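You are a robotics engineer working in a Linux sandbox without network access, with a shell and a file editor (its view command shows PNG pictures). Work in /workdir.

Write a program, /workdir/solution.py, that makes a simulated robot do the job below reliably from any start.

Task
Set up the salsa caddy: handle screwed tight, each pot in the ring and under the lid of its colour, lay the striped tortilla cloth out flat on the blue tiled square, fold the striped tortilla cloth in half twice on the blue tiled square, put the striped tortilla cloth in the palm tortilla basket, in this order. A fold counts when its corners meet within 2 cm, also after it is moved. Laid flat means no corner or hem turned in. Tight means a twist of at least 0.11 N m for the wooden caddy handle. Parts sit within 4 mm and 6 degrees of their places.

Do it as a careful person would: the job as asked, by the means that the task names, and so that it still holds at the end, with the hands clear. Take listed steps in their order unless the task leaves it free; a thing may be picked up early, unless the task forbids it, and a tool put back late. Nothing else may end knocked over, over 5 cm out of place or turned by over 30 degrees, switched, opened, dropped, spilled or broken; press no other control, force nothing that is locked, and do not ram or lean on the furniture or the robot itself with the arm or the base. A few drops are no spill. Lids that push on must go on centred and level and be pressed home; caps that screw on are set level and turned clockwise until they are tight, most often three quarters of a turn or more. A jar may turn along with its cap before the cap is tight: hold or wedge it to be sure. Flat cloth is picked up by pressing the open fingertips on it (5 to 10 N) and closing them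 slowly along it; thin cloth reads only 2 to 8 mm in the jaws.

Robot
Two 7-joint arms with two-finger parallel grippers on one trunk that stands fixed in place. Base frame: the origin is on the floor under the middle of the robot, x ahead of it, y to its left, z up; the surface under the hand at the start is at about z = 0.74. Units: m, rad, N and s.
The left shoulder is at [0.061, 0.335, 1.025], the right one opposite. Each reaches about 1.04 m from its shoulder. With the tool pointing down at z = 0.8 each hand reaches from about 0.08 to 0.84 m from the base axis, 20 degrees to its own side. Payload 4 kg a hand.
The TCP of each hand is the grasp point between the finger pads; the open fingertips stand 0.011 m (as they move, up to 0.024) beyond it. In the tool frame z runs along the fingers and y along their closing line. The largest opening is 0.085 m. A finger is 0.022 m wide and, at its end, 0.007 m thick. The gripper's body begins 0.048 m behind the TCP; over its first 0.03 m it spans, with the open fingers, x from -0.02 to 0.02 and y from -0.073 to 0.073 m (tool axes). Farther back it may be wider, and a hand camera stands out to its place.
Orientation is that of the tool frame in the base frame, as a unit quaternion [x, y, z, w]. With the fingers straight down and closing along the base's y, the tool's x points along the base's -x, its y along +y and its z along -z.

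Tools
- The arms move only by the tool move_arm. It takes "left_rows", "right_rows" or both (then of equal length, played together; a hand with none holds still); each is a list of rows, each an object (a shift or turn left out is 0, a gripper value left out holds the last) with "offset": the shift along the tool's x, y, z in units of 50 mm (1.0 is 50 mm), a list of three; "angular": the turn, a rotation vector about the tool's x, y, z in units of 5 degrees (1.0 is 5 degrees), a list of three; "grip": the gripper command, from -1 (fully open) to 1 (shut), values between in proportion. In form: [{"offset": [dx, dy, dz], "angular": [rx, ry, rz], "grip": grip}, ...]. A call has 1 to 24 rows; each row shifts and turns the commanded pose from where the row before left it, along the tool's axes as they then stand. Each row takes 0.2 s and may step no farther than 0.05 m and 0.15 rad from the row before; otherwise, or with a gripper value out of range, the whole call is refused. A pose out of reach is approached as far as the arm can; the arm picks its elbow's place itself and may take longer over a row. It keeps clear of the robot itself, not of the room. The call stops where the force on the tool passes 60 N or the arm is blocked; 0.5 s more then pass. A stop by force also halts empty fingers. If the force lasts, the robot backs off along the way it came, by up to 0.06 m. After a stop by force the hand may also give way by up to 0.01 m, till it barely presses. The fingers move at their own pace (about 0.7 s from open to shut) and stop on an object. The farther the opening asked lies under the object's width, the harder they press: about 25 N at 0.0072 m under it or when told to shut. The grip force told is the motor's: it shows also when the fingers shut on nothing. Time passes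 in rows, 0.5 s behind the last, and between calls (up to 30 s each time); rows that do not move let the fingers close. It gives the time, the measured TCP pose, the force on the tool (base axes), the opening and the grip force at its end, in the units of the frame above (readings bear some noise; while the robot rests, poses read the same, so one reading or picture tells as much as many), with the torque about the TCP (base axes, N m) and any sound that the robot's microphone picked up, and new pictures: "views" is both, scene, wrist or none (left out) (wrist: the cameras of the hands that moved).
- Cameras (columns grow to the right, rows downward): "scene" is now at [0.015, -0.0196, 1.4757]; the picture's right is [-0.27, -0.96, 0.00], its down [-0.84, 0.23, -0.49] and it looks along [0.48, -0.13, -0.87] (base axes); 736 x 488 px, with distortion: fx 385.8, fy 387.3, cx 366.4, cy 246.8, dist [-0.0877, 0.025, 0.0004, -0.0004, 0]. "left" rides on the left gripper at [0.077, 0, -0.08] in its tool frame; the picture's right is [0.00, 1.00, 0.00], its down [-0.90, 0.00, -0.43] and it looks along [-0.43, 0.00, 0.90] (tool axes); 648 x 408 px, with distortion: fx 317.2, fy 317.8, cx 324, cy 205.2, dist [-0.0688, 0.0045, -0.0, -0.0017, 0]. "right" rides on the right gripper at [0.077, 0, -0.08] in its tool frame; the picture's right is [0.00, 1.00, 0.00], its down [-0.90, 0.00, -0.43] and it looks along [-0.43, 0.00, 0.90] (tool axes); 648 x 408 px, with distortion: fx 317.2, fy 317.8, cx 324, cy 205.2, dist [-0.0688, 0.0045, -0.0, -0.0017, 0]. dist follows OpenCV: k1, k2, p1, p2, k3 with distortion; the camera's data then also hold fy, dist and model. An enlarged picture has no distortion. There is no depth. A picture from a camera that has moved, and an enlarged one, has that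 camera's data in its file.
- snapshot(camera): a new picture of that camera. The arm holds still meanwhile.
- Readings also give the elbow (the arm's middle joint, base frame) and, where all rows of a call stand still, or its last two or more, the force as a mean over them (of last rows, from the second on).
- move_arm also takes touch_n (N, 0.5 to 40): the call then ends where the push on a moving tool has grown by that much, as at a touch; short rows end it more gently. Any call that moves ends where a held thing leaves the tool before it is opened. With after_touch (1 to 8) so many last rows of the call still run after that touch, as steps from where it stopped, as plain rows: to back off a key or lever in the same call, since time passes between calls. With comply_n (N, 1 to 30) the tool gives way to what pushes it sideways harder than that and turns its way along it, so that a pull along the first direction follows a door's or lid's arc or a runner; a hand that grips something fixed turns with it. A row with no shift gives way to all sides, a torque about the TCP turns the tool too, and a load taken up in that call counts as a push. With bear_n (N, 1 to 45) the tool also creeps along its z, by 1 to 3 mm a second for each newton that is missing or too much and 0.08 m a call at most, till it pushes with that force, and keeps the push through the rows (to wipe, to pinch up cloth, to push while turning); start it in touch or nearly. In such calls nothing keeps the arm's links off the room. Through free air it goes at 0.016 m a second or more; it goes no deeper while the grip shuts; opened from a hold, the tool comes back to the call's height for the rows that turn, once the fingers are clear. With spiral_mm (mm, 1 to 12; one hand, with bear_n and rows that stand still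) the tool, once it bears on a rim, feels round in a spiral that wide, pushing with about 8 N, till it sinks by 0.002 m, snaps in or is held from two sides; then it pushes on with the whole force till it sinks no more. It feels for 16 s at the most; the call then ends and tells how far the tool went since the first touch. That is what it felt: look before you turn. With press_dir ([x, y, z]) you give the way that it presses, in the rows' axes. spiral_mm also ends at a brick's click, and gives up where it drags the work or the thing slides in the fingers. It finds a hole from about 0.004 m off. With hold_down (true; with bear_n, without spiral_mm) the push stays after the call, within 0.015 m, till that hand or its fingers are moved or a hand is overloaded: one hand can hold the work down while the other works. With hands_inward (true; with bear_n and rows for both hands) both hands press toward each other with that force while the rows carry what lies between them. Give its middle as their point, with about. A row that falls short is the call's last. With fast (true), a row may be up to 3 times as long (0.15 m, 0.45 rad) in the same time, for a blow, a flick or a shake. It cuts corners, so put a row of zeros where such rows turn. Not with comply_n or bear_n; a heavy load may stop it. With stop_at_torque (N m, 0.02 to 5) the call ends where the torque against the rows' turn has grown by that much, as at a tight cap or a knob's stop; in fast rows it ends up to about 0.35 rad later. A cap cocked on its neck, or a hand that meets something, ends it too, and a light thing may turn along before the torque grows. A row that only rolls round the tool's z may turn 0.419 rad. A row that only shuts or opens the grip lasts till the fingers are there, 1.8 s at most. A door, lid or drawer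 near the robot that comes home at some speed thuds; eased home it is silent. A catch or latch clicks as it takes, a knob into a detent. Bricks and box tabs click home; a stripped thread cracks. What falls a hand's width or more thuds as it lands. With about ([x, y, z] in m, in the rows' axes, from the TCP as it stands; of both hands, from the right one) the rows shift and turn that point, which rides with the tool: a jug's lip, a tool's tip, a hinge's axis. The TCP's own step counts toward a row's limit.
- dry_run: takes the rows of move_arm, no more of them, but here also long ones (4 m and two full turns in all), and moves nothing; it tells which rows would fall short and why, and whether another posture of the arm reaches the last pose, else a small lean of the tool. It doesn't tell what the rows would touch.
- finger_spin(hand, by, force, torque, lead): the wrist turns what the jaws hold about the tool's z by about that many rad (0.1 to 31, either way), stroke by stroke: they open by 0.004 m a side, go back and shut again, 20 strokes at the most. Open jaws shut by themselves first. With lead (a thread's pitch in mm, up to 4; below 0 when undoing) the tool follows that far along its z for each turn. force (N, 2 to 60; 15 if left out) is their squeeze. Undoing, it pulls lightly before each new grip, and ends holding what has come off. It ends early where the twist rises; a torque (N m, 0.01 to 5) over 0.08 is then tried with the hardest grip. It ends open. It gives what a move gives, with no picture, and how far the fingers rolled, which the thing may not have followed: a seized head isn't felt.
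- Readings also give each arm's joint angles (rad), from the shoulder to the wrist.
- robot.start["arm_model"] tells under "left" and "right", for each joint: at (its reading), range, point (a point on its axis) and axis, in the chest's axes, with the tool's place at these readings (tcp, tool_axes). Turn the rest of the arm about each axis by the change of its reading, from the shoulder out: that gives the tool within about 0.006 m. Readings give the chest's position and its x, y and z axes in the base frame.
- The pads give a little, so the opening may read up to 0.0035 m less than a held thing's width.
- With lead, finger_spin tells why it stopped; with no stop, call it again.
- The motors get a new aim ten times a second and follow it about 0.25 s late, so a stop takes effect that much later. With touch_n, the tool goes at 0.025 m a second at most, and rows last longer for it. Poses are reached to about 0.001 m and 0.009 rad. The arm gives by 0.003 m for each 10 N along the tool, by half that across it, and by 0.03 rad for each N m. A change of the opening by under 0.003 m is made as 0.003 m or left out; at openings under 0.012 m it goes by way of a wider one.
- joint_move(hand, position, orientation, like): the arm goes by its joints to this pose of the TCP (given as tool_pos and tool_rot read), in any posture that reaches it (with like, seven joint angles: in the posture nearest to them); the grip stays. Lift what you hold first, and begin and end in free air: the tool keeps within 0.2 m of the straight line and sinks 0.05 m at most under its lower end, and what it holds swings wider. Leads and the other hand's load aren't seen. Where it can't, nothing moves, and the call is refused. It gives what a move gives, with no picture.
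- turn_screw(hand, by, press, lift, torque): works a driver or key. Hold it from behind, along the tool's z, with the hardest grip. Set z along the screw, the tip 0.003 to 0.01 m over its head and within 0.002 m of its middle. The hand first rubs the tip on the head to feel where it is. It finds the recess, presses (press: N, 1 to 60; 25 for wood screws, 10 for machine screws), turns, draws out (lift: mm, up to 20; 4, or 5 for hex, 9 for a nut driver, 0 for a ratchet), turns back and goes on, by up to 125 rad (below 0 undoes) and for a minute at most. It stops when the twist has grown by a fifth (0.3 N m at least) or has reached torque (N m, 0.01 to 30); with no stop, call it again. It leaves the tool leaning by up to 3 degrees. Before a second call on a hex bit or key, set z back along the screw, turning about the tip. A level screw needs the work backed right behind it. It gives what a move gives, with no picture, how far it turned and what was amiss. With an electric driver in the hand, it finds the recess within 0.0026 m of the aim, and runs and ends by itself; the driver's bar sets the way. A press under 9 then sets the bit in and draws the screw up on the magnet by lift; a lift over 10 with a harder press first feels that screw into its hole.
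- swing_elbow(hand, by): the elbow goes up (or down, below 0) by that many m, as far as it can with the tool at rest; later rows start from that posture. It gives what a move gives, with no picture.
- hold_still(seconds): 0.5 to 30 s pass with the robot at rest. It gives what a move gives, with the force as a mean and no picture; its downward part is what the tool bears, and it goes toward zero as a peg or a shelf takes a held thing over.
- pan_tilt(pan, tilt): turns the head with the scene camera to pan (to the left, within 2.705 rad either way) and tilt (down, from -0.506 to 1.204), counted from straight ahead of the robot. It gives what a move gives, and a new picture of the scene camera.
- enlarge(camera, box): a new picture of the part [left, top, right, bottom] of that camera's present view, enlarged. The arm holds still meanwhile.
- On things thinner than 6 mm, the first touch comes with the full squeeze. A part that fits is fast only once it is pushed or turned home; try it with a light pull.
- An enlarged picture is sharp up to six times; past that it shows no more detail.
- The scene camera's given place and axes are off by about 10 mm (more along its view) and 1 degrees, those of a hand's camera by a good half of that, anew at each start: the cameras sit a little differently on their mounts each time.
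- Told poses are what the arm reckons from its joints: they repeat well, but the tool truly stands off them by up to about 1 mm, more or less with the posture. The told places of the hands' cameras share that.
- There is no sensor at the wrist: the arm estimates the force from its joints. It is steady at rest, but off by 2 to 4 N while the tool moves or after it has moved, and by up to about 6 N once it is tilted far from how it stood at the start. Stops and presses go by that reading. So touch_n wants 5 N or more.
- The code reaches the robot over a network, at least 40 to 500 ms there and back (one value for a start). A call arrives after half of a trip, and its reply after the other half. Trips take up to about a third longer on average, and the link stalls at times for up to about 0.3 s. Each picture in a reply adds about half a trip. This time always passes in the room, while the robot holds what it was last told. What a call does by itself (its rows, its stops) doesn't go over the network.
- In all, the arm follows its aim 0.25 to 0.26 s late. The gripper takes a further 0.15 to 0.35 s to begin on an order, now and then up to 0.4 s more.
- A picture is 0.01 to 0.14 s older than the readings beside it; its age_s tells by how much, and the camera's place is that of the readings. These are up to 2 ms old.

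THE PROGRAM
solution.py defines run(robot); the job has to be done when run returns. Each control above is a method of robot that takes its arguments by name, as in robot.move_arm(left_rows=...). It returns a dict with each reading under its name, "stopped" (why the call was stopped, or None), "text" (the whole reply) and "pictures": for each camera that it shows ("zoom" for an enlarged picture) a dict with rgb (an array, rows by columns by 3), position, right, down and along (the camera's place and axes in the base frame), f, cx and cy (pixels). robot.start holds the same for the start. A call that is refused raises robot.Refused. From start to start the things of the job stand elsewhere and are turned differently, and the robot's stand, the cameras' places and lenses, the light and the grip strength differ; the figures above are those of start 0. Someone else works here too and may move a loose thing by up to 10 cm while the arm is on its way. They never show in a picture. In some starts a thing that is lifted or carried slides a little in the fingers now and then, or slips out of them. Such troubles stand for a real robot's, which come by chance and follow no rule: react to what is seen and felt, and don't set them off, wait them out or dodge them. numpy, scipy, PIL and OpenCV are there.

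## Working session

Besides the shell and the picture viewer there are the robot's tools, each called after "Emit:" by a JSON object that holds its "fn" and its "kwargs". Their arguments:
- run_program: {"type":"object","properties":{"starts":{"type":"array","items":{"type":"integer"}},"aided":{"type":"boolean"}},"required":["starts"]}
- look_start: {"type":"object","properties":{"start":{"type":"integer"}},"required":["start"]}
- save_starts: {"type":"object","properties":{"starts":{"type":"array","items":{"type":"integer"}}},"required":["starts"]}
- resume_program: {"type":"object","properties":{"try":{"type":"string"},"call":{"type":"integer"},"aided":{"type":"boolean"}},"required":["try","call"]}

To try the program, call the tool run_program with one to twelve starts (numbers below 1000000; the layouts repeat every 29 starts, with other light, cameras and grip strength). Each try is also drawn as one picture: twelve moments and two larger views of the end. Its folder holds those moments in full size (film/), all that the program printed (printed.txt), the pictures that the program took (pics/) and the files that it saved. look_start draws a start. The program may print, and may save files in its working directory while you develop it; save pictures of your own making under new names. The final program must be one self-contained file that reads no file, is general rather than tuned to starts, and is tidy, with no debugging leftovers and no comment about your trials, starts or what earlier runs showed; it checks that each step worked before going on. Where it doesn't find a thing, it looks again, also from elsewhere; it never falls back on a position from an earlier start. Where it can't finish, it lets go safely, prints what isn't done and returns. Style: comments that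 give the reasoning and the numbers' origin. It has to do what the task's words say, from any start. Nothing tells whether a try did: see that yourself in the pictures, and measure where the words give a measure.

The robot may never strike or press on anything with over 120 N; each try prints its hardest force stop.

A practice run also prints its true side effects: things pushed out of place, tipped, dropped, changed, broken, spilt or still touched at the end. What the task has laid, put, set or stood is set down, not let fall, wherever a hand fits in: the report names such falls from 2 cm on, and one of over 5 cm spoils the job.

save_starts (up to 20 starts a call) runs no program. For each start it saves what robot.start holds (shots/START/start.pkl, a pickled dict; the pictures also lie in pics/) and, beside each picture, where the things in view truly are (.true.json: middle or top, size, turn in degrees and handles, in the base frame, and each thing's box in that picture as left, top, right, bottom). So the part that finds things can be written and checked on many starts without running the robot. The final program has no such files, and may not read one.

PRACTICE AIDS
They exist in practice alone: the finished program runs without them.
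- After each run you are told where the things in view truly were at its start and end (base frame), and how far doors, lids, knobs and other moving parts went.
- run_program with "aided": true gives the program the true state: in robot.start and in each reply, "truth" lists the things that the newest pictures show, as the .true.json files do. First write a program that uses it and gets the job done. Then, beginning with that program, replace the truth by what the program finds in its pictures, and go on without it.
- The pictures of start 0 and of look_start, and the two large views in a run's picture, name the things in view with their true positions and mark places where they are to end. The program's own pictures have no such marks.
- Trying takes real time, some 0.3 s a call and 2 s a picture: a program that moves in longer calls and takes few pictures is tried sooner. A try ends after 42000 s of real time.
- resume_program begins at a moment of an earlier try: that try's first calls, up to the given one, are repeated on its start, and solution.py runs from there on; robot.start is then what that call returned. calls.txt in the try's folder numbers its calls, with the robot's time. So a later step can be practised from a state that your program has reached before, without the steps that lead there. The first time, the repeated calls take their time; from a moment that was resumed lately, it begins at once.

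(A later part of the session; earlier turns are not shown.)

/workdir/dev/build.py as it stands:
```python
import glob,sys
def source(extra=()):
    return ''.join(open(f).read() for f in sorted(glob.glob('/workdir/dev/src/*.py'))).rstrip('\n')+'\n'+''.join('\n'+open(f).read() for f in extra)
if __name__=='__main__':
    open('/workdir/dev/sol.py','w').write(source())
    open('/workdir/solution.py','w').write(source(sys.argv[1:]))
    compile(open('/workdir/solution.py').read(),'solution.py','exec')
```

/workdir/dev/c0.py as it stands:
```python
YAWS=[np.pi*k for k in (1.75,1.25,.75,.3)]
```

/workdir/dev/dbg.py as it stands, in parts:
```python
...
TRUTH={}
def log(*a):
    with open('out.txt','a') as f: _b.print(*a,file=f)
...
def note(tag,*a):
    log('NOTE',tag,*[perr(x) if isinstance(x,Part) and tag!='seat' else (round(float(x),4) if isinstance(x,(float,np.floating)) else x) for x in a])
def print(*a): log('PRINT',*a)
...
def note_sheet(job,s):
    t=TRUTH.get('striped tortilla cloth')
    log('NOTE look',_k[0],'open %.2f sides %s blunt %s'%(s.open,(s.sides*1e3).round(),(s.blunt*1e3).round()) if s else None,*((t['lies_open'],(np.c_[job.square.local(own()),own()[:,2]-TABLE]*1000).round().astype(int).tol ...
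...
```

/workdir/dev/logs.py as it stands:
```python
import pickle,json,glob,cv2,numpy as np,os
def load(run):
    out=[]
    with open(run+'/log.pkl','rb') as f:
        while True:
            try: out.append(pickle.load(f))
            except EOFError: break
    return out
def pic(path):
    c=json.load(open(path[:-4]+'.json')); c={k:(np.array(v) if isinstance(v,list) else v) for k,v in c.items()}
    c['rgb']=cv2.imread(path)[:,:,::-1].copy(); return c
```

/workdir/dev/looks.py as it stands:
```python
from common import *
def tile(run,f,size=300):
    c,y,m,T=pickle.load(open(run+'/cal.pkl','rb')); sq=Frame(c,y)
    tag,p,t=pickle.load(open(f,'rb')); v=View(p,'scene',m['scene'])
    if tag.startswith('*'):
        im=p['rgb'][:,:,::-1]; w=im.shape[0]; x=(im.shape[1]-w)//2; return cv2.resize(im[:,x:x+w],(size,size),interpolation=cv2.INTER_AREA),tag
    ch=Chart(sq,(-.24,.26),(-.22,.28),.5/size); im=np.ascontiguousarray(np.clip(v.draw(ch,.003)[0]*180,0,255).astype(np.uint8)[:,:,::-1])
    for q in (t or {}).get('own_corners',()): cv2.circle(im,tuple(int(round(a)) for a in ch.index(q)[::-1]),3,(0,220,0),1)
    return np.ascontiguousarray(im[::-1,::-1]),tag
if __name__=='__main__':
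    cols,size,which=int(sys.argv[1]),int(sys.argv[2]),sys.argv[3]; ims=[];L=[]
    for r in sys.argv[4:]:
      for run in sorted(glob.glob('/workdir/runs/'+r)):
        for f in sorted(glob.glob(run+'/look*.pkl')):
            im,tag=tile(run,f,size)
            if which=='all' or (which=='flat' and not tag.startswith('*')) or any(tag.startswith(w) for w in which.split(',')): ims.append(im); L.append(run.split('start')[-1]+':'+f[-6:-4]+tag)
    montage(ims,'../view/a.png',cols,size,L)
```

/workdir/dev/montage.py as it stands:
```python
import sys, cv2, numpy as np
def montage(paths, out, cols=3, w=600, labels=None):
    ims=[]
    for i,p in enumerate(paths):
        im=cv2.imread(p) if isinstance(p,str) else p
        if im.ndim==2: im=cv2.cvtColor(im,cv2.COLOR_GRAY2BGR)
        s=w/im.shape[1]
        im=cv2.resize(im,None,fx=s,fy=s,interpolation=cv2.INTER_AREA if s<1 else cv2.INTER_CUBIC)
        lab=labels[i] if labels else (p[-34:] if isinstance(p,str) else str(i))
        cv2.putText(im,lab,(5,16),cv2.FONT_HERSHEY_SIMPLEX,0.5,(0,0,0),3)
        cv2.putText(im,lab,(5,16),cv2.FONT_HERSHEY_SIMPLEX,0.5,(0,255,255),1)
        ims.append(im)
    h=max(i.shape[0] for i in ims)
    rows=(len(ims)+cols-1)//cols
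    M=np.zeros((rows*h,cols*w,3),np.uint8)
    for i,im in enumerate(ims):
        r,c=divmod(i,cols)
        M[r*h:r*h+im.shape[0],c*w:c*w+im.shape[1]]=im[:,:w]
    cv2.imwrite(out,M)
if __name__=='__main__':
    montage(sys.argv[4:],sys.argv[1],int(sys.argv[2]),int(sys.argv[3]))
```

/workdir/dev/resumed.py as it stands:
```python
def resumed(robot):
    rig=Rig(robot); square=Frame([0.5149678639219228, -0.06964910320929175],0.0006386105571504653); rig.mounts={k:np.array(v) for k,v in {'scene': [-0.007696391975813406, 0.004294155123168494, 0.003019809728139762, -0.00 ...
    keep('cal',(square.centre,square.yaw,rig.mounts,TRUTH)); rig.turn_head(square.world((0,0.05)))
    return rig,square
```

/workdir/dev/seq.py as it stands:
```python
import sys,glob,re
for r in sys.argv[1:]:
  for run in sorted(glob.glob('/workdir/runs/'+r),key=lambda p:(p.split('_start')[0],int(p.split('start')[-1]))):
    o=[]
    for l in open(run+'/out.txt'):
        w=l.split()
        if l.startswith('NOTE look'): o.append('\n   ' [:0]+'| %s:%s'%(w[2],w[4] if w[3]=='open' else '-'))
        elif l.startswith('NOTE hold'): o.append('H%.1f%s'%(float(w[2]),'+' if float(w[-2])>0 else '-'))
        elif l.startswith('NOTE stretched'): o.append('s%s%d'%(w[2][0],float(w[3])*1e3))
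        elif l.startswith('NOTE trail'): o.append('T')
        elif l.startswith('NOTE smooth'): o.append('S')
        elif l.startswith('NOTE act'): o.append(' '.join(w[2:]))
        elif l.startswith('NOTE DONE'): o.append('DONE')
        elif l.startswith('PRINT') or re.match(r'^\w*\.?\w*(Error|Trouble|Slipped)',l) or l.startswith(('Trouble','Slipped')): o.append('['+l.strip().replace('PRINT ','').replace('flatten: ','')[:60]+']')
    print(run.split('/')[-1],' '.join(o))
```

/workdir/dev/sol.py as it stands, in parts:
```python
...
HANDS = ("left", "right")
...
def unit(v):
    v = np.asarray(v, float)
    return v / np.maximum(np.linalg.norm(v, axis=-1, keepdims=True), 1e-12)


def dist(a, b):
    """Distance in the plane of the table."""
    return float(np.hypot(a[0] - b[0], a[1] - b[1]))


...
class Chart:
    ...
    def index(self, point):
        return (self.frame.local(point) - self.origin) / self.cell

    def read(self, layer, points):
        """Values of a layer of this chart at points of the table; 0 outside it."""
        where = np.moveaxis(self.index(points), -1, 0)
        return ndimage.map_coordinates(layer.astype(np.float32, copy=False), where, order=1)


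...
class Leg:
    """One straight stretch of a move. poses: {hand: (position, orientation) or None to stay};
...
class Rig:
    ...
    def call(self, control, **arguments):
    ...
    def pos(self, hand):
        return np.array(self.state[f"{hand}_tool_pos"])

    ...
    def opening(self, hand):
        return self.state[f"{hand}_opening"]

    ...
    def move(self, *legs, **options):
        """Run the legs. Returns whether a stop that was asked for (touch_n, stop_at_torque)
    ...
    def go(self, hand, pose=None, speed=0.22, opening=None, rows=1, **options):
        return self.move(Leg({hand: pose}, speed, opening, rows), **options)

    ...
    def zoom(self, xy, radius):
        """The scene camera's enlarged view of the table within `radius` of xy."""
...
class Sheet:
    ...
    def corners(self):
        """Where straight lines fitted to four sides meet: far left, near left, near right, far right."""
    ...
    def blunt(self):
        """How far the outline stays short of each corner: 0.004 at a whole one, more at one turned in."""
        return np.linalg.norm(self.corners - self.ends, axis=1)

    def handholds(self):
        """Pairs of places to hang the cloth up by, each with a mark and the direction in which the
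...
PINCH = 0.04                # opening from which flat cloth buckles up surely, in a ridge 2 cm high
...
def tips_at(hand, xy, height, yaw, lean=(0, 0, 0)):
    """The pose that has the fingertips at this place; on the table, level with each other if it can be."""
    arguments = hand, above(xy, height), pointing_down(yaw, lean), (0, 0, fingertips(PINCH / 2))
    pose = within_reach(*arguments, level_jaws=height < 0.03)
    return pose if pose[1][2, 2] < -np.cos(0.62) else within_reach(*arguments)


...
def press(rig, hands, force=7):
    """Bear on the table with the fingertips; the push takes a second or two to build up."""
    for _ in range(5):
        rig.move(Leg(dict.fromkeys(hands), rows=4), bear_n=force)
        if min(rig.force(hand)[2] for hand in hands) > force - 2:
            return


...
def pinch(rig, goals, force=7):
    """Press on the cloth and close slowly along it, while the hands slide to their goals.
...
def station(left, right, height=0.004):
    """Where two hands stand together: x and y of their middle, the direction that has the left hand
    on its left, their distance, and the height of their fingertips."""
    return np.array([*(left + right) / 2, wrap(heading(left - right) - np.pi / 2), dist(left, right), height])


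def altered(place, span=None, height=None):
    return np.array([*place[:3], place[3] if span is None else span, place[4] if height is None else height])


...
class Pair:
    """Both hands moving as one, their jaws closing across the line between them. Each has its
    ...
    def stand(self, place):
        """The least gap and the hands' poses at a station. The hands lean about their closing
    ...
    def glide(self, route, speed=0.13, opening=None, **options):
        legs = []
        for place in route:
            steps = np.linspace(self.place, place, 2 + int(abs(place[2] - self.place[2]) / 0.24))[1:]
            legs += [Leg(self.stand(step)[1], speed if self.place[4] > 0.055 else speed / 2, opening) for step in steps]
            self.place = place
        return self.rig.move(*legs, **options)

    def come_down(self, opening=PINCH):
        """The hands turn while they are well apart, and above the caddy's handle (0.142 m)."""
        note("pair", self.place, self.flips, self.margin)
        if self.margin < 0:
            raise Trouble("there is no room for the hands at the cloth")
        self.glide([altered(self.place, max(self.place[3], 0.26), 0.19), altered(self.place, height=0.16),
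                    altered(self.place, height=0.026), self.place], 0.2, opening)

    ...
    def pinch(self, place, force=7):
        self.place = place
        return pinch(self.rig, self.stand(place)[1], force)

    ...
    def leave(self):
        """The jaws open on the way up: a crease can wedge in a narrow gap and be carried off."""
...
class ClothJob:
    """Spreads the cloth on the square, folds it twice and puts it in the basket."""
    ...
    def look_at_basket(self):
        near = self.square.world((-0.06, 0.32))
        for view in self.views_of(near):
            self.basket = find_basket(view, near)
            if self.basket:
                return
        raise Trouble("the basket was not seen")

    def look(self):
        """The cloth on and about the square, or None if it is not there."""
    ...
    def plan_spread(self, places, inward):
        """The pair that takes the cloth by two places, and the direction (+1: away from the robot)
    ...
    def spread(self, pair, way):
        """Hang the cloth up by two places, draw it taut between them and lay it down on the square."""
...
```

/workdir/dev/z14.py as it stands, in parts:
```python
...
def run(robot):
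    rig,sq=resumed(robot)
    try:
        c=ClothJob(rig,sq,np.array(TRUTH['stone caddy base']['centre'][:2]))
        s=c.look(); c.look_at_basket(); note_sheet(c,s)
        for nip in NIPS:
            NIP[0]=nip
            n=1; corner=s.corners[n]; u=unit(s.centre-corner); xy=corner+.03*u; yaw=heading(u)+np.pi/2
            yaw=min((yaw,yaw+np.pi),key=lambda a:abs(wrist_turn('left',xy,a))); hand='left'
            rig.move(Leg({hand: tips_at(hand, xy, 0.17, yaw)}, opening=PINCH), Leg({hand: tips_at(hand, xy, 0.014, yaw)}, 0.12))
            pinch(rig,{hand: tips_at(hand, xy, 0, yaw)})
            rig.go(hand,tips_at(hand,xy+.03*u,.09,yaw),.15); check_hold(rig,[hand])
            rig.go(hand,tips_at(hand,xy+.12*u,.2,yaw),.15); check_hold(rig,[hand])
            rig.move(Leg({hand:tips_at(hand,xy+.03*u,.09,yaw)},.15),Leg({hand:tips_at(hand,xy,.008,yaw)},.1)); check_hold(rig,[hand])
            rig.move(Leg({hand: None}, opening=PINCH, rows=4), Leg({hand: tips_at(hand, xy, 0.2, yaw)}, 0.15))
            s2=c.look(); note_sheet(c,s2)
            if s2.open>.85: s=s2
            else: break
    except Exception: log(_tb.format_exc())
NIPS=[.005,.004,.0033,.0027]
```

```bash
cd /workdir/dev && cat /workdir/runs/060_start76/out.txt | cut -c1-300 | head -40
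```

```text
  #1 pan_tilt t=917.8 real=2 {'pan': -0.0381398610700943, 'tilt': 0.9625135947920714}  
  #2 move_arm t=918.9 real=3  l[1] p=[0.4602, 0.3389, 1.0498] F=[0.6, -2.5, -0.1] Mz=0.04 o=0.04 g=0.0 q7=0.051 e=[0.1562, 0.3302, 1.435] r[1] p=[0.4603, -0.4219, 1.0502] F=[0.2, 0.3, 0.2] Mz=-0.05 o=0.04 g=0.2 q7=0.244 e=[0.1619, -0.354, 1.432]  
  #3 enlarge scene
  #4 enlarge scene
NOTE basket 0.1352 [0.4488 0.2383] -0.0698
NOTE look 1 open 0.97 sides [287. 295. 290. 287.] blunt [ 4.  3.  3. 28.] 0.98 [[-144, -145, 1], [110, -101, 18], [147, 151, 1], [-144, 153, 1]]
  #5 move_arm t=923.8 real=7  l[15] p=[0.3932, 0.06, 0.778] F=[0.5, -2.0, 0.2] Mz=0.06 o=0.0405 g=0.0 q7=-1.419 e=[0.2639, 0.1651, 1.3539]  
  #6 move_arm t=925.4 real=9 {'bear_n': 7} l[4] p=[0.3934, 0.0598, 0.7661] F=[1.2, -2.9, 0.8] Mz=0.12 o=0.0405 g=0.1 q7=-1.417 e=[0.27, 0.16, 1.347]  
  #7 move_arm t=926.9 real=12 {'bear_n': 7} l[4] p=[0.3937, 0.0597, 0.7638] F=[0.2, -2.4, 7.2] Mz=0.16 o=0.0408 g=0.4 q7=-1.415 e=[0.2719, 0.1591, 1.3448]  
  #8 move_arm t=928.5 real=15 {'bear_n': 7} l[4] p=[0.3937, 0.0597, 0.7638] F=[0.2, -2.6, 7.3] Mz=0.15 o=0.0408 g=0.6 q7=-1.415 e=[0.2719, 0.1591, 1.3448]  
  #9 move_arm t=933.2 real=25 {'bear_n': 7} l[11] p=[0.3928, 0.0606, 0.7655] F=[1.3, -2.9, 6.6] Mz=0.06 o=0.0047 g=0.5 q7=-1.415 e=[0.2701, 0.1601, 1.3479]  
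NOTE pinch 0.005 [0.0047] [0.5]
  #10 move_arm t=935.0 real=29  l[4] p=[0.4121, 0.0397, 0.8501] F=[1.8, -1.1, 1.0] Mz=0.01 o=0.0045 g=0.0 q7=-1.424 e=[0.2371, 0.183, 1.3768] stopped in row 4 (left hand): the held thing left the tool; the commanded pose is now the measured one 
Traceback (most recent call last):
  File "solution.py", line 1844, in run
    rig.go(hand,tips_at(hand,xy+.03*u,.09,yaw),.15); check_hold(rig,[hand])
    ~~~~~~^^^^^^^^^^^^^^^^^^^^^^^^^^^^^^^^^^^^^^^^^
  File "solution.py", line 452, in go
    return self.move(Leg({hand: pose}, speed, opening, rows), **options)
           ~~~~~~~~~^^^^^^^^^^^^^^^^^^^^^^^^^^^^^^^^^^^^^^^^^^^^^^^^^^^^
  File "solution.py", line 446, in move
    raise (Slipped if "left the tool" in reply["stopped"] else Trouble)(reply["stopped"])
<run_path>.Slipped: stopped in row 4 (left hand): the held thing left the tool; the commanded pose is now the measured one
```

```bash
cd /workdir/dev && python3 - <<'EOF'
s=open('z14.py').read()
a=s.index("            rig.go(hand,tips_at(hand,xy+.03*u,.09,yaw),.15); check"); b=s.index("            rig.move(Leg({hand: None}, opening=PINCH")
body=s[a:b]
s=s[:a]+"            try:\n"+''.join('    '+l+'\n' for l in body.splitlines())+"            except Slipped: log('NOTE SLIPPED',rig.pos(hand))\n"+s[b:]
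s=s.replace("NIPS=[.005,.004,.0033,.0027]","NIPS=[.004,.0033,.0027,.002]")
open('z14.py','w').write(s)
EOF
python3 build.py dbg.py resumed.py z14.py
```

```text
(no output)
```

Emit:
{"fn": "resume_program", "kwargs": {"try": "028_start76", "call": 402, "aided": true}}

```text
start 76: the program ran to its end; ended at 964 s after 27 calls; force stops 0; side effects: none; picture: runs/061_start76/film.png
truly, at the start (base frame, m): stone caddy base middle [0.658, -0.358, 0.756], turned 92.0 degrees; red salsa pot middle [0.455, -0.256, 0.765], turned -4.0 degrees; red pot lid middle [0.373, -0.584, 0.761], turned -153.0 degrees; green salsa pot middle [0.499, -0.383, 0.769], turned 38.0 degrees; green pot lid middle [0.346, -0.379, 0.763], turned 87.0 degrees; white cream pot middle [0.395, -0.47, 0.769], turned -126.0 degrees; white pot lid middle [0.37, -0.291, 0.763], turned 167.0 degrees; wooden caddy handle middle [0.455, -0.545, 0.81], turned -90.0 degrees; striped tortilla cloth middle [0.707, 0.329, 0.756], its own corners [[0.773, 0.249, 0.741], [0.765, 0.332, 0.744], [0.699, 0.348, 0.766], [0.747, 0.293, 0.77]], 21% lying open; blue tiled square top [0.515, -0.07, 0.74], turned 90.0 degrees; tortilla basket top [0.446, 0.239, 0.745], turned -95.0 degrees; purple prep board middle [0.425, -0.425, 0.744], turned -90.0 degrees; palm tortilla basket middle [0.446, 0.239, 0.76], turned -95.0 degrees
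truly, at the end (base frame, m): stone caddy base middle [0.65, -0.379, 0.756], turned 92.0 degrees; red salsa pot middle [0.586, -0.381, 0.779], turned -49.0 degrees; red pot lid middle [0.586, -0.382, 0.809], turned -148.0 degrees; green salsa pot middle [0.683, -0.433, 0.779], turned 26.0 degrees; green pot lid middle [0.683, -0.432, 0.809], turned 91.0 degrees; white cream pot middle [0.68, -0.322, 0.779], turned -105.0 degrees; white pot lid middle [0.679, -0.321, 0.809], turned 160.0 degrees; wooden caddy handle middle [0.65, -0.379, 0.82], turned -60.0 degrees; striped tortilla cloth middle [0.477, -0.029, 0.747], its own corners [[0.338, -0.154, 0.741], [0.587, -0.132, 0.758], [0.583, 0.121, 0.741], [0.369, 0.082, 0.741]], 80% lying open; blue tiled square top [0.515, -0.07, 0.74], turned 90.0 degrees; tortilla basket top [0.446, 0.239, 0.745], turned -95.0 degrees; purple prep board middle [0.425, -0.425, 0.744], turned -90.0 degrees; palm tortilla basket middle [0.446, 0.239, 0.76], turned -95.0 degrees
```

```bash
cd /workdir/dev && grep -v "^  #" /workdir/runs/061_start76/out.txt | cut -c1-250; python3 lk.py 5 300 - 061:1-5
```

```text
NOTE basket 0.1352 [0.4488 0.2383] -0.0698
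NOTE look 1 open 0.97 sides [287. 295. 290. 287.] blunt [ 4.  3.  3. 28.] 0.98 [[-144, -145, 1], [110, -101, 18], [147, 151, 1], [-144, 153, 1]]
NOTE pinch 0.004 [0.0045] [0.1]
NOTE SLIPPED [0.413  0.0403 0.8511]
NOTE look 2 open 0.95 sides [288. 295. 288. 286.] blunt [ 3. 28.  3. 28.] 0.96 [[-157, -132, 1], [96, -88, 18], [135, 163, 1], [-144, 146, 1]]
NOTE pinch 0.0033 [0.002] [9.7]
NOTE hold? [0.002] [9.8] [ 1. 18.  1. 80.]
NOTE hold? [0.002] [9.8] [  4.  17.   2. 194.]
NOTE hold? [0.002] [10.5] [ 1. 18.  1.  2.]
NOTE look 3 open 0.79 sides [223. 251. 289. 297.] blunt [ 3. 12.  9. 41.] 0.8 [[-177, -84, 1], [72, -62, 18], [68, 191, 1], [-146, 152, 1]]
```

View /workdir/view/a.png

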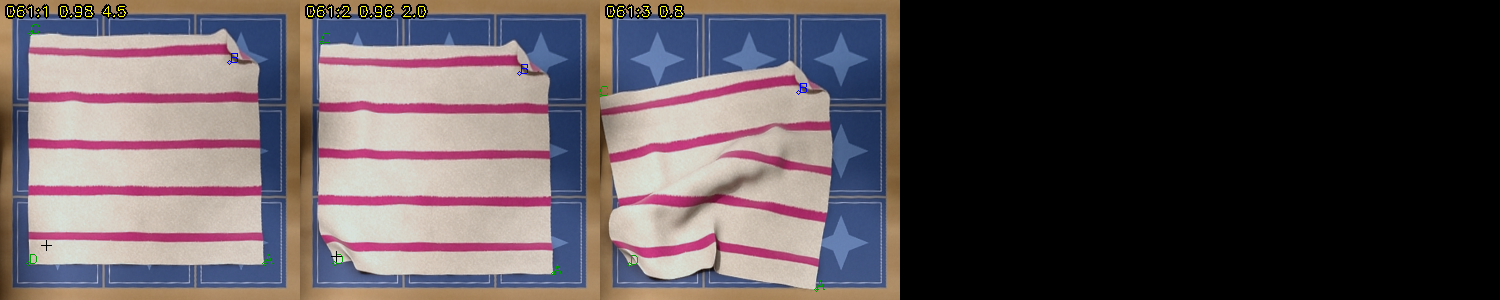

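```bash
cd /workdir/dev && cat > z15.py <<'EOF'
def run(robot):
    rig,sq=resumed(robot)
    try:
        c=ClothJob(rig,sq,np.array(TRUTH['stone caddy base']['centre'][:2]))
        s=c.look(); c.look_at_basket(); note_sheet(c,s)
        for back,hgt in OPS:
            n=np.argmax(s.blunt); corner,d=s.corners[n],s.blunt[n]; u=unit(s.centre-corner)
            if d<.008: break
            anchor=corner+.33*u
            P=[corner+(2*d-back)*u,corner+d*u,corner-.015*u]
            routes=[[station(*[p,anchor][::o]) for p in P] for o in (1,-1)]
            pair,route=max(((Pair(rig,c.blocks,r),r) for r in routes if abs(r[0][2])<1.9),key=lambda p:p[0].margin)
            h=min(HANDS,key=lambda h:dist(pair.stand(route[0])[1][h][0],corner)); o=[x for x in HANDS if x!=h][0]
            pair.glide([altered(pair.place, height=.19), altered(pair.place, height=0.03)], 0.2, PINCH)
            rig.move(Leg({o:pair.stand(route[0])[1][o]},.08),Leg({h:pair.stand(altered(route[0],height=hgt))[1][h]},.08))
            press(rig,[o],9)
            rig.call('enlarge',camera=h,box=[174,130,474,408])
            rig.move(Leg({h:None},opening=(PINCH,0),rows=8),Leg({h:None},rows=2)); note('tip',rig.opening(h))
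            rig.call('enlarge',camera=h,box=[174,130,474,408])
            try:
                rig.move(Leg({h:pair.stand(altered(route[1],height=.03))[1][h]},.04)); rig.call('enlarge',camera=h,box=[174,130,474,408])
                rig.move(Leg({h:pair.stand(altered(route[2],height=.012))[1][h]},.04)); rig.call('enlarge',camera=h,box=[174,130,474,408])
            except Slipped: log('NOTE slipped')
            rig.move(Leg({h:None},opening=PINCH,rows=4))
            pair.place=route[2]; pair.leave(); s=c.look(); note_sheet(c,s)
    except Exception: log(_tb.format_exc())
OPS=[(.004,.007),(.004,.007)]
EOF
python3 build.py dbg.py resumed.py z15.py; cat zz.py
```

```text
from common import *
ims=[];L=[]
for r in sys.argv[1:]:
    run=glob.glob(f'/workdir/runs/{r}_*')[0]
    print(*[l[:125] for l in open(run+'/out.txt').read().split('\n') if 'move_arm' in l or 'hold' in l or 'Err' in l],sep='\n')
    for p in sorted(glob.glob(run+'/pics/*zoom.png'))[:16]: ims.append(cv2.imread(p)); L.append(r+' '+p[-12:-4])
montage(ims,'../view/a.png',6,255,L)
```

Emit:
{"fn": "resume_program", "kwargs": {"try": "028_start76", "call": 402, "aided": true}}

```text
start 76: the program ran to its end; ended at 998 s after 38 calls; force stops 0; side effects: none; picture: runs/062_start76/film.png
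truly, at the start (base frame, m): stone caddy base middle [0.658, -0.358, 0.756], turned 92.0 degrees; red salsa pot middle [0.455, -0.256, 0.765], turned -4.0 degrees; red pot lid middle [0.373, -0.584, 0.761], turned -153.0 degrees; green salsa pot middle [0.499, -0.383, 0.769], turned 38.0 degrees; green pot lid middle [0.346, -0.379, 0.763], turned 87.0 degrees; white cream pot middle [0.395, -0.47, 0.769], turned -126.0 degrees; white pot lid middle [0.37, -0.291, 0.763], turned 167.0 degrees; wooden caddy handle middle [0.455, -0.545, 0.81], turned -90.0 degrees; striped tortilla cloth middle [0.707, 0.329, 0.756], its own corners [[0.773, 0.249, 0.741], [0.765, 0.332, 0.744], [0.699, 0.348, 0.766], [0.747, 0.293, 0.77]], 21% lying open; blue tiled square top [0.515, -0.07, 0.74], turned 90.0 degrees; tortilla basket top [0.446, 0.239, 0.745], turned -95.0 degrees; purple prep board middle [0.425, -0.425, 0.744], turned -90.0 degrees; palm tortilla basket middle [0.446, 0.239, 0.76], turned -95.0 degrees
truly, at the end (base frame, m): stone caddy base middle [0.65, -0.379, 0.756], turned 92.0 degrees; red salsa pot middle [0.586, -0.381, 0.779], turned -49.0 degrees; red pot lid middle [0.586, -0.382, 0.809], turned -148.0 degrees; green salsa pot middle [0.683, -0.433, 0.779], turned 26.0 degrees; green pot lid middle [0.683, -0.432, 0.809], turned 91.0 degrees; white cream pot middle [0.68, -0.322, 0.779], turned -105.0 degrees; white pot lid middle [0.679, -0.321, 0.809], turned 160.0 degrees; wooden caddy handle middle [0.65, -0.379, 0.82], turned -60.0 degrees; striped tortilla cloth middle [0.518, -0.062, 0.742], its own corners [[0.393, -0.21, 0.741], [0.662, -0.197, 0.754], [0.657, 0.065, 0.741], [0.37, 0.082, 0.741]], 89% lying open; blue tiled square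 top [0.515, -0.07, 0.74], turned 90.0 degrees; tortilla basket top [0.446, 0.239, 0.745], turned -95.0 degrees; purple prep board middle [0.425, -0.425, 0.744], turned -90.0 degrees; palm tortilla basket middle [0.446, 0.239, 0.76], turned -95.0 degrees
```

```bash
cd /workdir/dev && grep -v "enlarge" /workdir/runs/062_start76/out.txt | sed -E 's/ e=\[[^]]*\]//g; s/ q7=[-0-9.]*//g; s/ Mz=[-0-9.]*//g; s/ real=[0-9]*//' | cut -c1-230; python3 - <<'EOF'
from common import *
run='/workdir/runs/062_start76'
ps=sorted(glob.glob(run+'/pics/*zoom.png'))
ims=[cv2.imread(p) for p in ps]; L=[p[-12:-4] for p in ps]
k=[i for i in range(len(ps)) if i!=1]
montage([ims[i] for i in k],'../view/a.png',6,260,[L[i] for i in k])
EOF
```

```text
  #1 pan_tilt t=917.8 {'pan': -0.0381398610700943, 'tilt': 0.9625135947920714}  
  #2 move_arm t=918.9  l[1] p=[0.4601, 0.3389, 1.0498] F=[0.3, -2.7, 0.2] o=0.04 g=0.0 r[1] p=[0.4603, -0.4219, 1.0503] F=[0.0, 0.5, 0.2] o=0.04 g=0.2  
NOTE basket 0.1352 [0.4488 0.2383] -0.0698
NOTE look 1 open 0.97 sides [287. 295. 290. 287.] blunt [ 4.  3.  3. 28.] 0.98 [[-144, -145, 1], [110, -101, 18], [147, 151, 1], [-144, 153, 1]]
  #5 move_arm t=925.3  l[23] p=[0.4244, 0.0245, 0.7954] F=[1.6, -2.1, -0.1] o=0.0405 g=0.0 r[23] p=[0.6211, -0.1672, 0.7934] F=[0.1, -0.4, 0.3] o=0.04 g=0.1  
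  #6 move_arm t=926.9  l[4] p=[0.4222, 0.0256, 0.7668] F=[0.9, -2.8, 0.4] o=0.0405 g=0.2 r[4] p=[0.6217, -0.1679, 0.7703] F=[0.3, -0.4, 0.8] o=0.04 g=0.0  
  #7 move_arm t=928.4 {'bear_n': 9} l[4] p=[0.4223, 0.0248, 0.7637] F=[0.3, -0.4, 9.2] o=0.0408 g=1.4  
  #8 move_arm t=930.0 {'bear_n': 9} l[4] p=[0.4223, 0.0248, 0.7637] F=[0.2, -0.5, 9.3] o=0.0408 g=1.4  
  #10 move_arm t=948.8  r[10] p=[0.621, -0.1684, 0.771] F=[0.1, 0.2, 0.9] o=0.0013 g=23.9  
NOTE tip 0.0013
  #12 move_arm t=950.9  r[5] p=[0.6394, -0.1844, 0.7932] F=[-0.3, -0.2, 1.1] o=0.0013 g=23.6  
  #14 move_arm t=953.3  r[6] p=[0.669, -0.2142, 0.7753] F=[-3.5, 3.3, 0.3] o=0.0013 g=23.7  
  #16 move_arm t=956.2  r[4] p=[0.6702, -0.2144, 0.7765] F=[-0.6, 0.2, -0.6] o=0.0405 g=0.0  
  #17 move_arm t=957.4  l[2] p=[0.4212, 0.0268, 0.7841] F=[0.4, -3.3, -1.5] o=0.0405 g=0.0 r[2] p=[0.6701, -0.2144, 0.789] F=[-0.1, -0.6, -0.6] o=0.0405 g=0.1  
  #18 move_arm t=959.6  l[7] p=[0.4228, 0.0256, 0.9242] F=[-0.5, -1.5, 0.2] o=0.0405 g=0.1 r[7] p=[0.6698, -0.2138, 0.9233] F=[0.0, 0.0, -0.3] o=0.0405 g=0.0  
  #19 move_arm t=960.7  l[2] p=[0.423, 0.0241, 0.9642] F=[-1.0, -1.7, -0.3] o=0.0405 g=0.1 r[2] p=[0.6706, -0.2147, 0.9643] F=[0.6, -0.8, -1.1] o=0.0405 g=0.1  
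  #20 move_arm t=965.5  l[19] p=[0.4595, 0.339, 1.0485] F=[0.7, -1.8, -1.6] o=0.04 g=0.1 r[19] p=[0.4588, -0.4224, 1.0492] F=[0.4, 0.7, -0.2] o=0.0405 g=0.0  
NOTE look 2 open 0.88 sides [285. 295. 265. 260.] blunt [ 4. 12.  3.  5.] 0.89 [[-122, -140, 1], [147, -127, 14], [142, 135, 1], [-145, 152, 1]]
  #22 move_arm t=971.5  l[23] p=[0.3795, 0.0731, 0.7943] F=[2.4, -2.6, 1.3] o=0.04 g=0.1 r[23] p=[0.5984, -0.1451, 0.7931] F=[-0.6, 0.0, -0.3] o=0.0405 g=0.0  
  #23 move_arm t=973.2  l[4] p=[0.3784, 0.0744, 0.7712] F=[1.5, -2.7, 3.1] o=0.0405 g=0.2 r[4] p=[0.598, -0.1433, 0.7678] F=[-0.4, 0.4, 0.4] o=0.0405 g=0.1  
  #24 move_arm t=974.8 {'bear_n': 9} r[4] p=[0.5984, -0.1428, 0.7636] F=[-0.8, -1.6, 8.7] o=0.0408 g=1.1  
  #25 move_arm t=976.3 {'bear_n': 9} r[4] p=[0.5984, -0.1428, 0.7636] F=[-0.8, -1.6, 8.8] o=0.0408 g=1.1  
  #27 move_arm t=980.8  l[10] p=[0.3787, 0.0743, 0.7714] F=[0.2, -2.8, 1.1] o=0.0 g=19.5  
NOTE tip 0.0
  #29 move_arm t=982.6  l[3] p=[0.3729, 0.0795, 0.7935] F=[-0.2, -4.0, -0.1] o=0.0 g=19.4  
  #31 move_arm t=985.3  l[8] p=[0.3567, 0.0962, 0.7757] F=[2.4, -2.7, 0.2] o=0.0 g=19.4  
  #33 move_arm t=988.1  l[4] p=[0.3564, 0.0962, 0.7758] F=[2.5, -2.7, 0.4] o=0.04 g=0.0  
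  #34 move_arm t=989.2  l[2] p=[0.356, 0.0979, 0.7878] F=[1.8, -2.4, 0.7] o=0.04 g=0.0 r[2] p=[0.5971, -0.1445, 0.7832] F=[0.1, 0.7, -0.6] o=0.0405 g=0.0  
  #35 move_arm t=991.6  l[8] p=[0.3536, 0.098, 0.9249] F=[0.8, -3.2, -1.0] o=0.04 g=0.0 r[8] p=[0.5982, -0.1447, 0.9238] F=[0.0, -1.5, -0.4] o=0.0405 g=0.0  
  #36 move_arm t=992.8  l[2] p=[0.3534, 0.0997, 0.964] F=[1.5, -3.2, -1.5] o=0.04 g=0.0 r[2] p=[0.5985, -0.1443, 0.9638] F=[-0.4, -1.1, -1.9] o=0.0405 g=0.1  
  #37 move_arm t=997.3  l[19] p=[0.4598, 0.3384, 1.0496] F=[0.6, -1.9, -0.5] o=0.04 g=0.1 r[19] p=[0.4597, -0.422, 1.049] F=[0.0, 0.4, 0.6] o=0.0405 g=0.0  
NOTE look 3 open 0.88 sides [285. 295. 265. 260.] blunt [ 4. 12.  3.  6.] 0.89 [[-122, -140, 1], [147, -127, 14], [142, 135, 1], [-145, 152, 1]]
```

View /workdir/view/a.png

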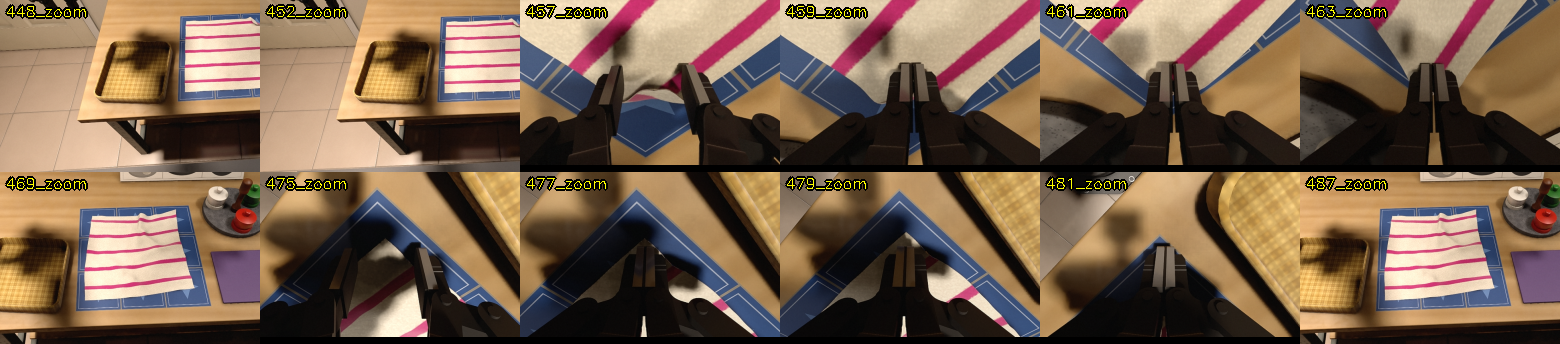

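```bash
cd /workdir/dev && python3 seq.py '01[59]*' | cut -c1-330; ls /workdir/runs/019_start47 | tr '\n' ' '; cat looks.py | head -30; ls /workdir/runs | cut -d_ -f1 | uniq -c | awk '$1>3' | tr '\n' ' '
```

```text
015_start8 | 1:- | 2:- sT225 | 3:- | 4:- sT260 | 5:- | 6:- sT282 | 8:- sT267 | 10:- | 13:- | 16:-
015_start14 | 1:- | 2:- | 3:- | 4:- | 5:- | 6:- sT315 | 7:- | 8:- | 9:- | 10:- | 11:-
015_start16 | 1:- | 2:- | 3:- sT206 | 4:- | 5:- sT137 | 6:- | 7:- | 8:- | 9:- sT318 | 10:- sT191 | 11:-
015_start17 | 1:- | 2:- | 3:- | 4:- | 5:- | 6:- sT368 | 7:- sT222 | 8:- | 9:- | 10:- | 11:- sT362
015_start18 | 1:- | 2:- sT132 | 3:- | 4:- | 5:- | 6:- sT289 | 7:- | 8:- | 9:- | 10:- sT305 | 11:- sT230
015_start24 | 1:- sT286 | 2:- sT213 | 4:- | 5:- | 6:- | 9:- | 12:-
015_start37 | 1:- | 2:- | 3:- | 4:- | 5:- | 6:- | 7:- | 8:- | 9:- | 10:- | 11:-
015_start43 | 1:- | 2:- | 3:- sF399 | 4:- | 5:- | 6:- | 7:- | 8:- | 9:- | 10:- | 11:-
015_start45 | 1:- sT228 | 2:- sT275 | 4:- sT275 | 6:- sT271 | 8:- | 11:- | 14:-
015_start46 [find_workplace: the blue tiled square was not seen] [find_workplace: the blue tiled square was not seen] [find_workplace: the blue tiled square was not seen] [find_workplace: the blue tiled square was not seen]
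015_start47 | 1:- | 2:- | 3:- sT164 | 4:- | 5:- | 6:- | 7:- | 8:- | 9:- | 10:- sT281 | 11:- sT184
015_start53 | 1:- sT282 | 2:- | 3:- | 4:- sT239 | 6:- | 9:- | 12:-
019_start8 | 1:0.05 | 2:0.28 T | 3:0.34 H0.5- [a pinch got no cloth] | 4:0.34 T | 5:0.27 T | 6:0.30 H0.6- sF263 | 7:0.53 H1.1- sT201 | 8:0.88 H1.1+ [stopped in row 3 (right hand): the held thing left the tool;] | 9:0.34 H0.7+ sT93 | 10:0.54 H1.3+ sT196 | 11:0.91 H1.1+ sT247 | 12:0.93 H1.4+ | 13:0.91 H1.4+ sT244
019_start14 | 1:0.02 | 2:0.32 H0.8- sT123 | 3:0.63 H1.0+ sT184 | 4:0.89 H1.1- sT238 | 5:0.87 H1.1+ H1.1+ sT183 | 6:0.77 H1.2+ [stopped in row 4 (right hand): the held thing left the tool;] | 7:0.78 H1.4- sF263 | 8:0.90 H1.7+ H1.3- sF261 | 9:0.89 H0.9- sT237 | 10:0.88 H1.2- sT229 | 11:0.84 H1.1+ | 12:0.81 H0.9- sT249 | 13:0.81 H1
019_start16 | 1:- | 2:0.35 T | 3:0.37 T [the pinch got no cloth] | 4:0.35 T | 5:0.37 H1.3+ sF261 | 6:0.55 H1.2- sT213 | 7:0.86 H1.4+ sT245 | 8:0.94 H1.5+ sT247 | 9:0.86 H1.4- sF260 | 10:0.90 H1.6+ sF260 | 11:0.94 H1.3+ | 12:0.87 H1.4- sT227 | 13:0.90 H1.4+
019_start17 | 1:- | 2:0.43 H0.6+ sF261 | 3:0.85 H1.5+ H1.4- sT233 | 4:0.96 S [there is no room for the hands at the cloth] | 5:0.96 S [there is no room for the hands at the cloth] | 6:0.96 H1.5+ | 7:0.95 S | 8:0.99 | 9:0.51 | 10:0.26 | 11:0.11 | 12:0.02
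019_start18 | 1:- | 2:0.37 H0.8- sT247 | 3:0.92 H1.5+ | 4:0.97 | 5:0.50 | 6:0.27
019_start24 | 1:- | 2:0.35 T | 3:0.35 H0.5- sT149 | 4:0.54 H0.7+ sT140 | 5:0.76 H1.1- sT246 | 6:0.75 H1.4+ sT239 | 7:0.88 H1.4- sF261 | 8:0.85 H1.4+ sF261 | 9:0.94 S | 10:0.92 S | 11:0.97 H1.5+ | 12:0.97 | 13:0.49 | 14:0.29
019_start37 | 1:0.05 | 2:0.33 H0.6- sF262 | 3:0.88 H1.5+ | 4:0.93 H1.4+ sT245 | 5:0.94 H1.5- sF261 | 6:0.96 S | 7:0.98 H1.5+ sT235 | 8:0.95 S | 9:0.98 | 10:0.50 | 11:0.25 | 12:0.13 | 13:0.14
019_start43 | 1:0.02 | 2:0.30 H0.5+ sT188 | 3:0.57 H1.4+ sT236 | 4:0.89 H1.5+ sT246 | 5:0.88 H1.6+ H1.3- sF261 | 6:0.95 S | 7:0.97 | 8:0.49 | 9:0.27 | 10:- | 11:0.02
019_start45 | 1:- | 2:0.39 H0.7- sT75 | 3:0.75 H1.2+ sT250 | 4:0.95 S | 5:0.97 S | 6:0.98 | 7:0.49 | 8:0.26 | 9:0.10 | 10:0.19
019_start46 | 1:- | 2:0.41 H0.9+ sT187 | 3:0.75 H1.0- sT177 | 4:0.84 H1.4+ sT241 | 5:0.98 S | 6:0.99 | 7:0.51 | 8:0.27 | 9:0.11 | 10:0.02
019_start47 | 1:- | 2:0.37 H0.7- sT242 | 3:0.91 H1.1+ sT213 | 4:0.93 H1.4- | 5:0.94 H1.2- sT248 | 6:0.90 H1.2- sF258 | 7:0.91 H1.2- sT244 | 8:0.82 H0.9+ sT227 | 9:0.83 H1.1+ sT228 | 10:0.87 H1.0- sT237 | 11:0.84 H1.0+ | 12:0.82 H1.0- sT242 | 13:0.83 H0.9+ sT220
019_start53 | 1:- | 2:0.35 T | 3:0.31 T | 4:0.39 H0.7- sT109 | 5:0.44 H0.7+ sF262 | 6:0.50 H1.1- sT193 | 7:0.52 H1.1- sT243 | 8:0.89 H1.5+ sF261 | 9:0.93 H1.5+ | 10:0.94 H1.5+ sT240 | 11:0.90 H1.3+ sT243 | 12:0.91 H1.6+ sT241 | 13:0.89 H1.3+ sT228
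cal.pkl calls.txt film.png log.pkl look01.pkl look02.pkl look03.pkl look04.pkl look05.pkl look06.pkl look07.pkl look08.pkl look09.pkl look10.pkl look11.pkl look12.pkl look13.pkl out.txt printed.txt solution.py from common import *
def tile(run,f,size=300):
    c,y,m,T=pickle.load(open(run+'/cal.pkl','rb')); sq=Frame(c,y)
    tag,p,t=pickle.load(open(f,'rb')); v=View(p,'scene',m['scene'])
    if tag.startswith('*'):
        im=p['rgb'][:,:,::-1]; w=im.shape[0]; x=(im.shape[1]-w)//2; return cv2.resize(im[:,x:x+w],(size,size),interpolation=cv2.INTER_AREA),tag
    ch=Chart(sq,(-.24,.26),(-.22,.28),.5/size); im=np.ascontiguousarray(np.clip(v.draw(ch,.003)[0]*180,0,255).astype(np.uint8)[:,:,::-1])
    for q in (t or {}).get('own_corners',()): cv2.circle(im,tuple(int(round(a)) for a in ch.index(q)[::-1]),3,(0,220,0),1)
    return np.ascontiguousarray(im[::-1,::-1]),tag
if __name__=='__main__':
    cols,size,which=int(sys.argv[1]),int(sys.argv[2]),sys.argv[3]; ims=[];L=[]
    for r in sys.argv[4:]:
      for run in sorted(glob.glob('/workdir/runs/'+r)):
        for f in sorted(glob.glob(run+'/look*.pkl')):
            im,tag=tile(run,f,size)
            if which=='all' or (which=='flat' and not tag.startswith('*')) or any(tag.startswith(w) for w in which.split(',')): ims.append(im); L.append(run.split('start')[-1]+':'+f[-6:-4]+tag)
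    montage(ims,'../view/a.png',cols,size,L)
      6 005      12 006       4 007       4 009       4 010       6 011      12 015      12 019      12 028       5 050 
```

```bash
cd /workdir/dev && python3 lk.py 8 195 019 47:1-8 14:1-8 53:6-13 8:6-13 16:5-12
```

```text
(no output)
```

View /workdir/view/a.png

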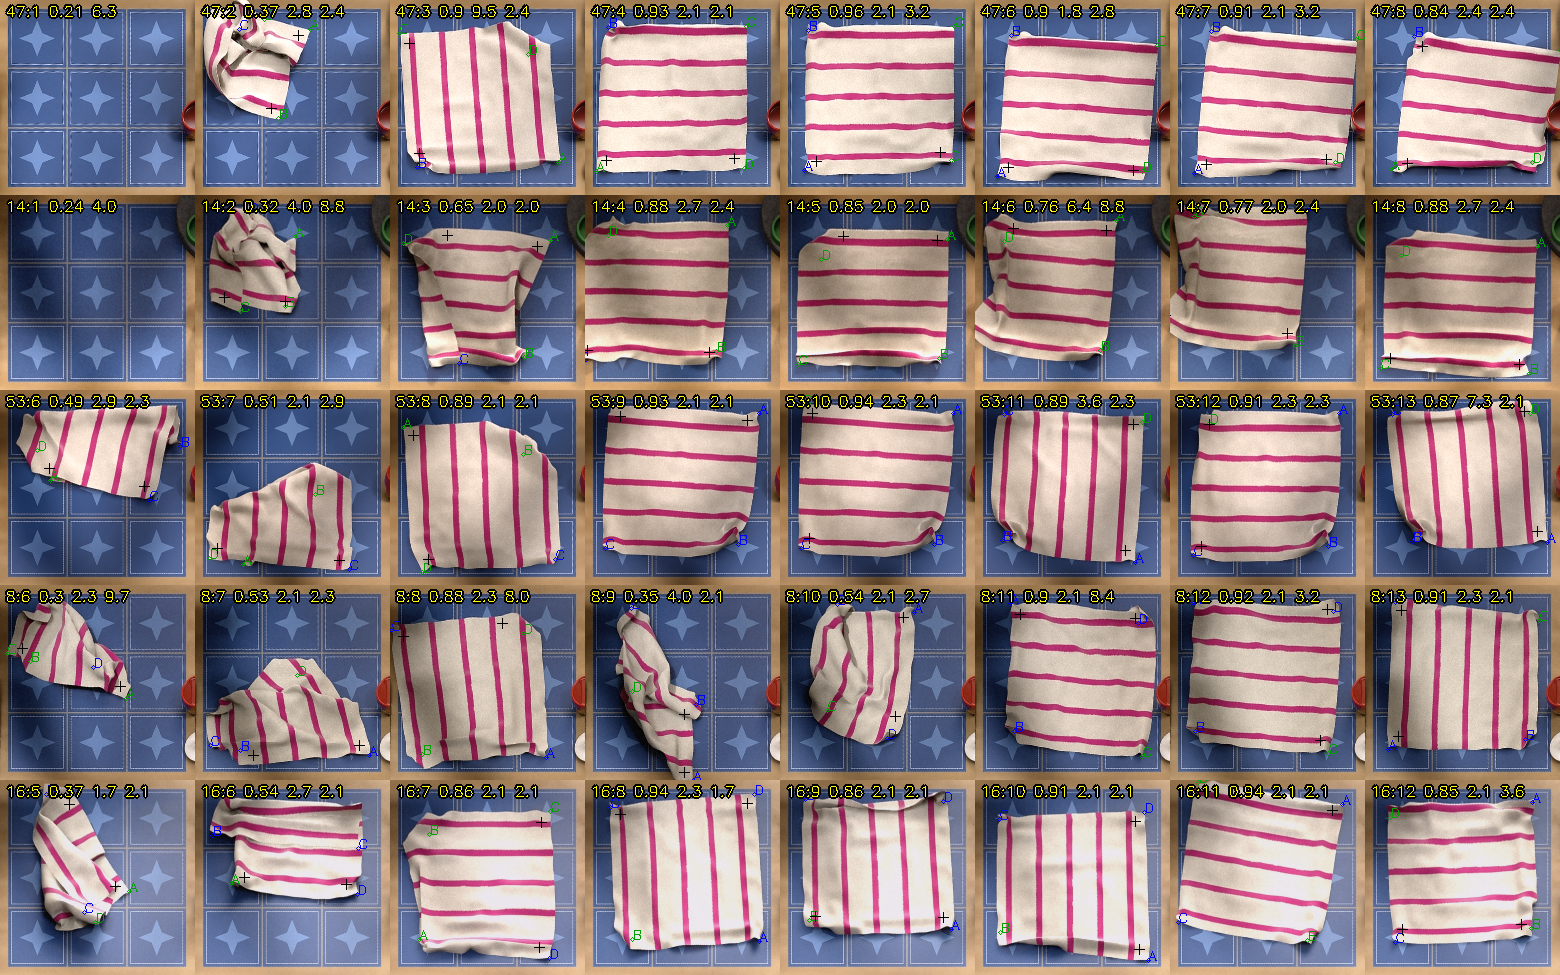

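```bash
cd /workdir/dev && cat > z16.py <<'EOF'
def run(robot):
    rig,sq=resumed(robot)
    try:
        c=ClothJob(rig,sq,np.array(TRUTH['stone caddy base']['centre'][:2]))
        s=c.look(); c.look_at_basket(); note_sheet(c,s)
        if FLIP:
            mark,places,inward=max(s.handholds(),key=lambda h:h[0])
            pair,way=c.plan_spread(places,inward); c.spread(pair,-way); s=c.look(); note_sheet(c,s)
        for k,m,force,gap in OPS:
            n=np.argmax(s.blunt); corner,d=s.corners[n],s.blunt[n]; u=unit(s.centre-corner)
            if d<.008: break
            p=corner+(k*d+m)*u
            A=[corner+.24*u,corner+(.24+2*d+.02)*u]
            routes=[[station(*[p,a][::o]) for a in A] for o in (1,-1)]
            pair,route=max(((Pair(rig,c.blocks,r),r) for r in routes if abs(r[0][2])<1.9),key=lambda p:p[0].margin)
            poses=pair.stand(route[0])[1]
            h=min(HANDS,key=lambda h:dist(poses[h][0],corner)); o=[x for x in HANDS if x!=h][0]
            rig.move(Leg({h:None},opening=gap),Leg({o:None},opening=PINCH))
            pair.come_down(None)
            pinch(rig,{o:poses[o]})
            press(rig,[h],force); rig.move(Leg({h:None},rows=3),bear_n=force,hold_down=True)
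            rig.call('enlarge',camera=h,box=[174,130,474,408])
            try:
                for share in (.33,.67,1):
                    rig.move(Leg({o:pair.stand(altered(route[0]+share*(route[1]-route[0]),height=.006))[1][o]},.03)); rig.call('enlarge',camera=h,box=[174,130,474,408])
                    log('NOTE presser',rig.force(h),rig.pos(h))
            except Slipped: log('NOTE slipped')
            rig.move(Leg({o:None},opening=PINCH,rows=4))
            pair.place=route[1]; pair.leave(); s=c.look(); note_sheet(c,s)
    except Exception: log(_tb.format_exc())
EOF
echo "FLIP=False; OPS=[(2,-.008,8,0)]" > c0.py
cat > zz.py <<'EOF'
from common import *
import re
ims=[];L=[]
for r in sys.argv[1:]:
    run=glob.glob(f'/workdir/runs/{r}_*')[0]
    for l in open(run+'/out.txt').read().split('\n'):
        if l.startswith(('NOTE pair','NOTE basket')) or 'enlarge' in l: continue
        if l.startswith('  #'):
            if 'stopped' in l or re.search(r"\d  [lr]\[\d+\][^\[]*\[[^\[]*\[[^\[]*\[[^\[]*$",l): print(re.sub(r' (e=\[[^]]*\]|q7=\S*|Mz=\S*|real=\S*)','',l)[:150])
        else: print(l[:170])
    for p in sorted(glob.glob(run+'/pics/*zoom.png')): ims.append(cv2.imread(p)); L.append(r+' '+p[-12:-4])
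montage(ims[-12:],'../view/a.png',6,255,L[-12:])
EOF
python3 build.py dbg.py resumed.py z16.py c0.py
```

```text
(no output)
```

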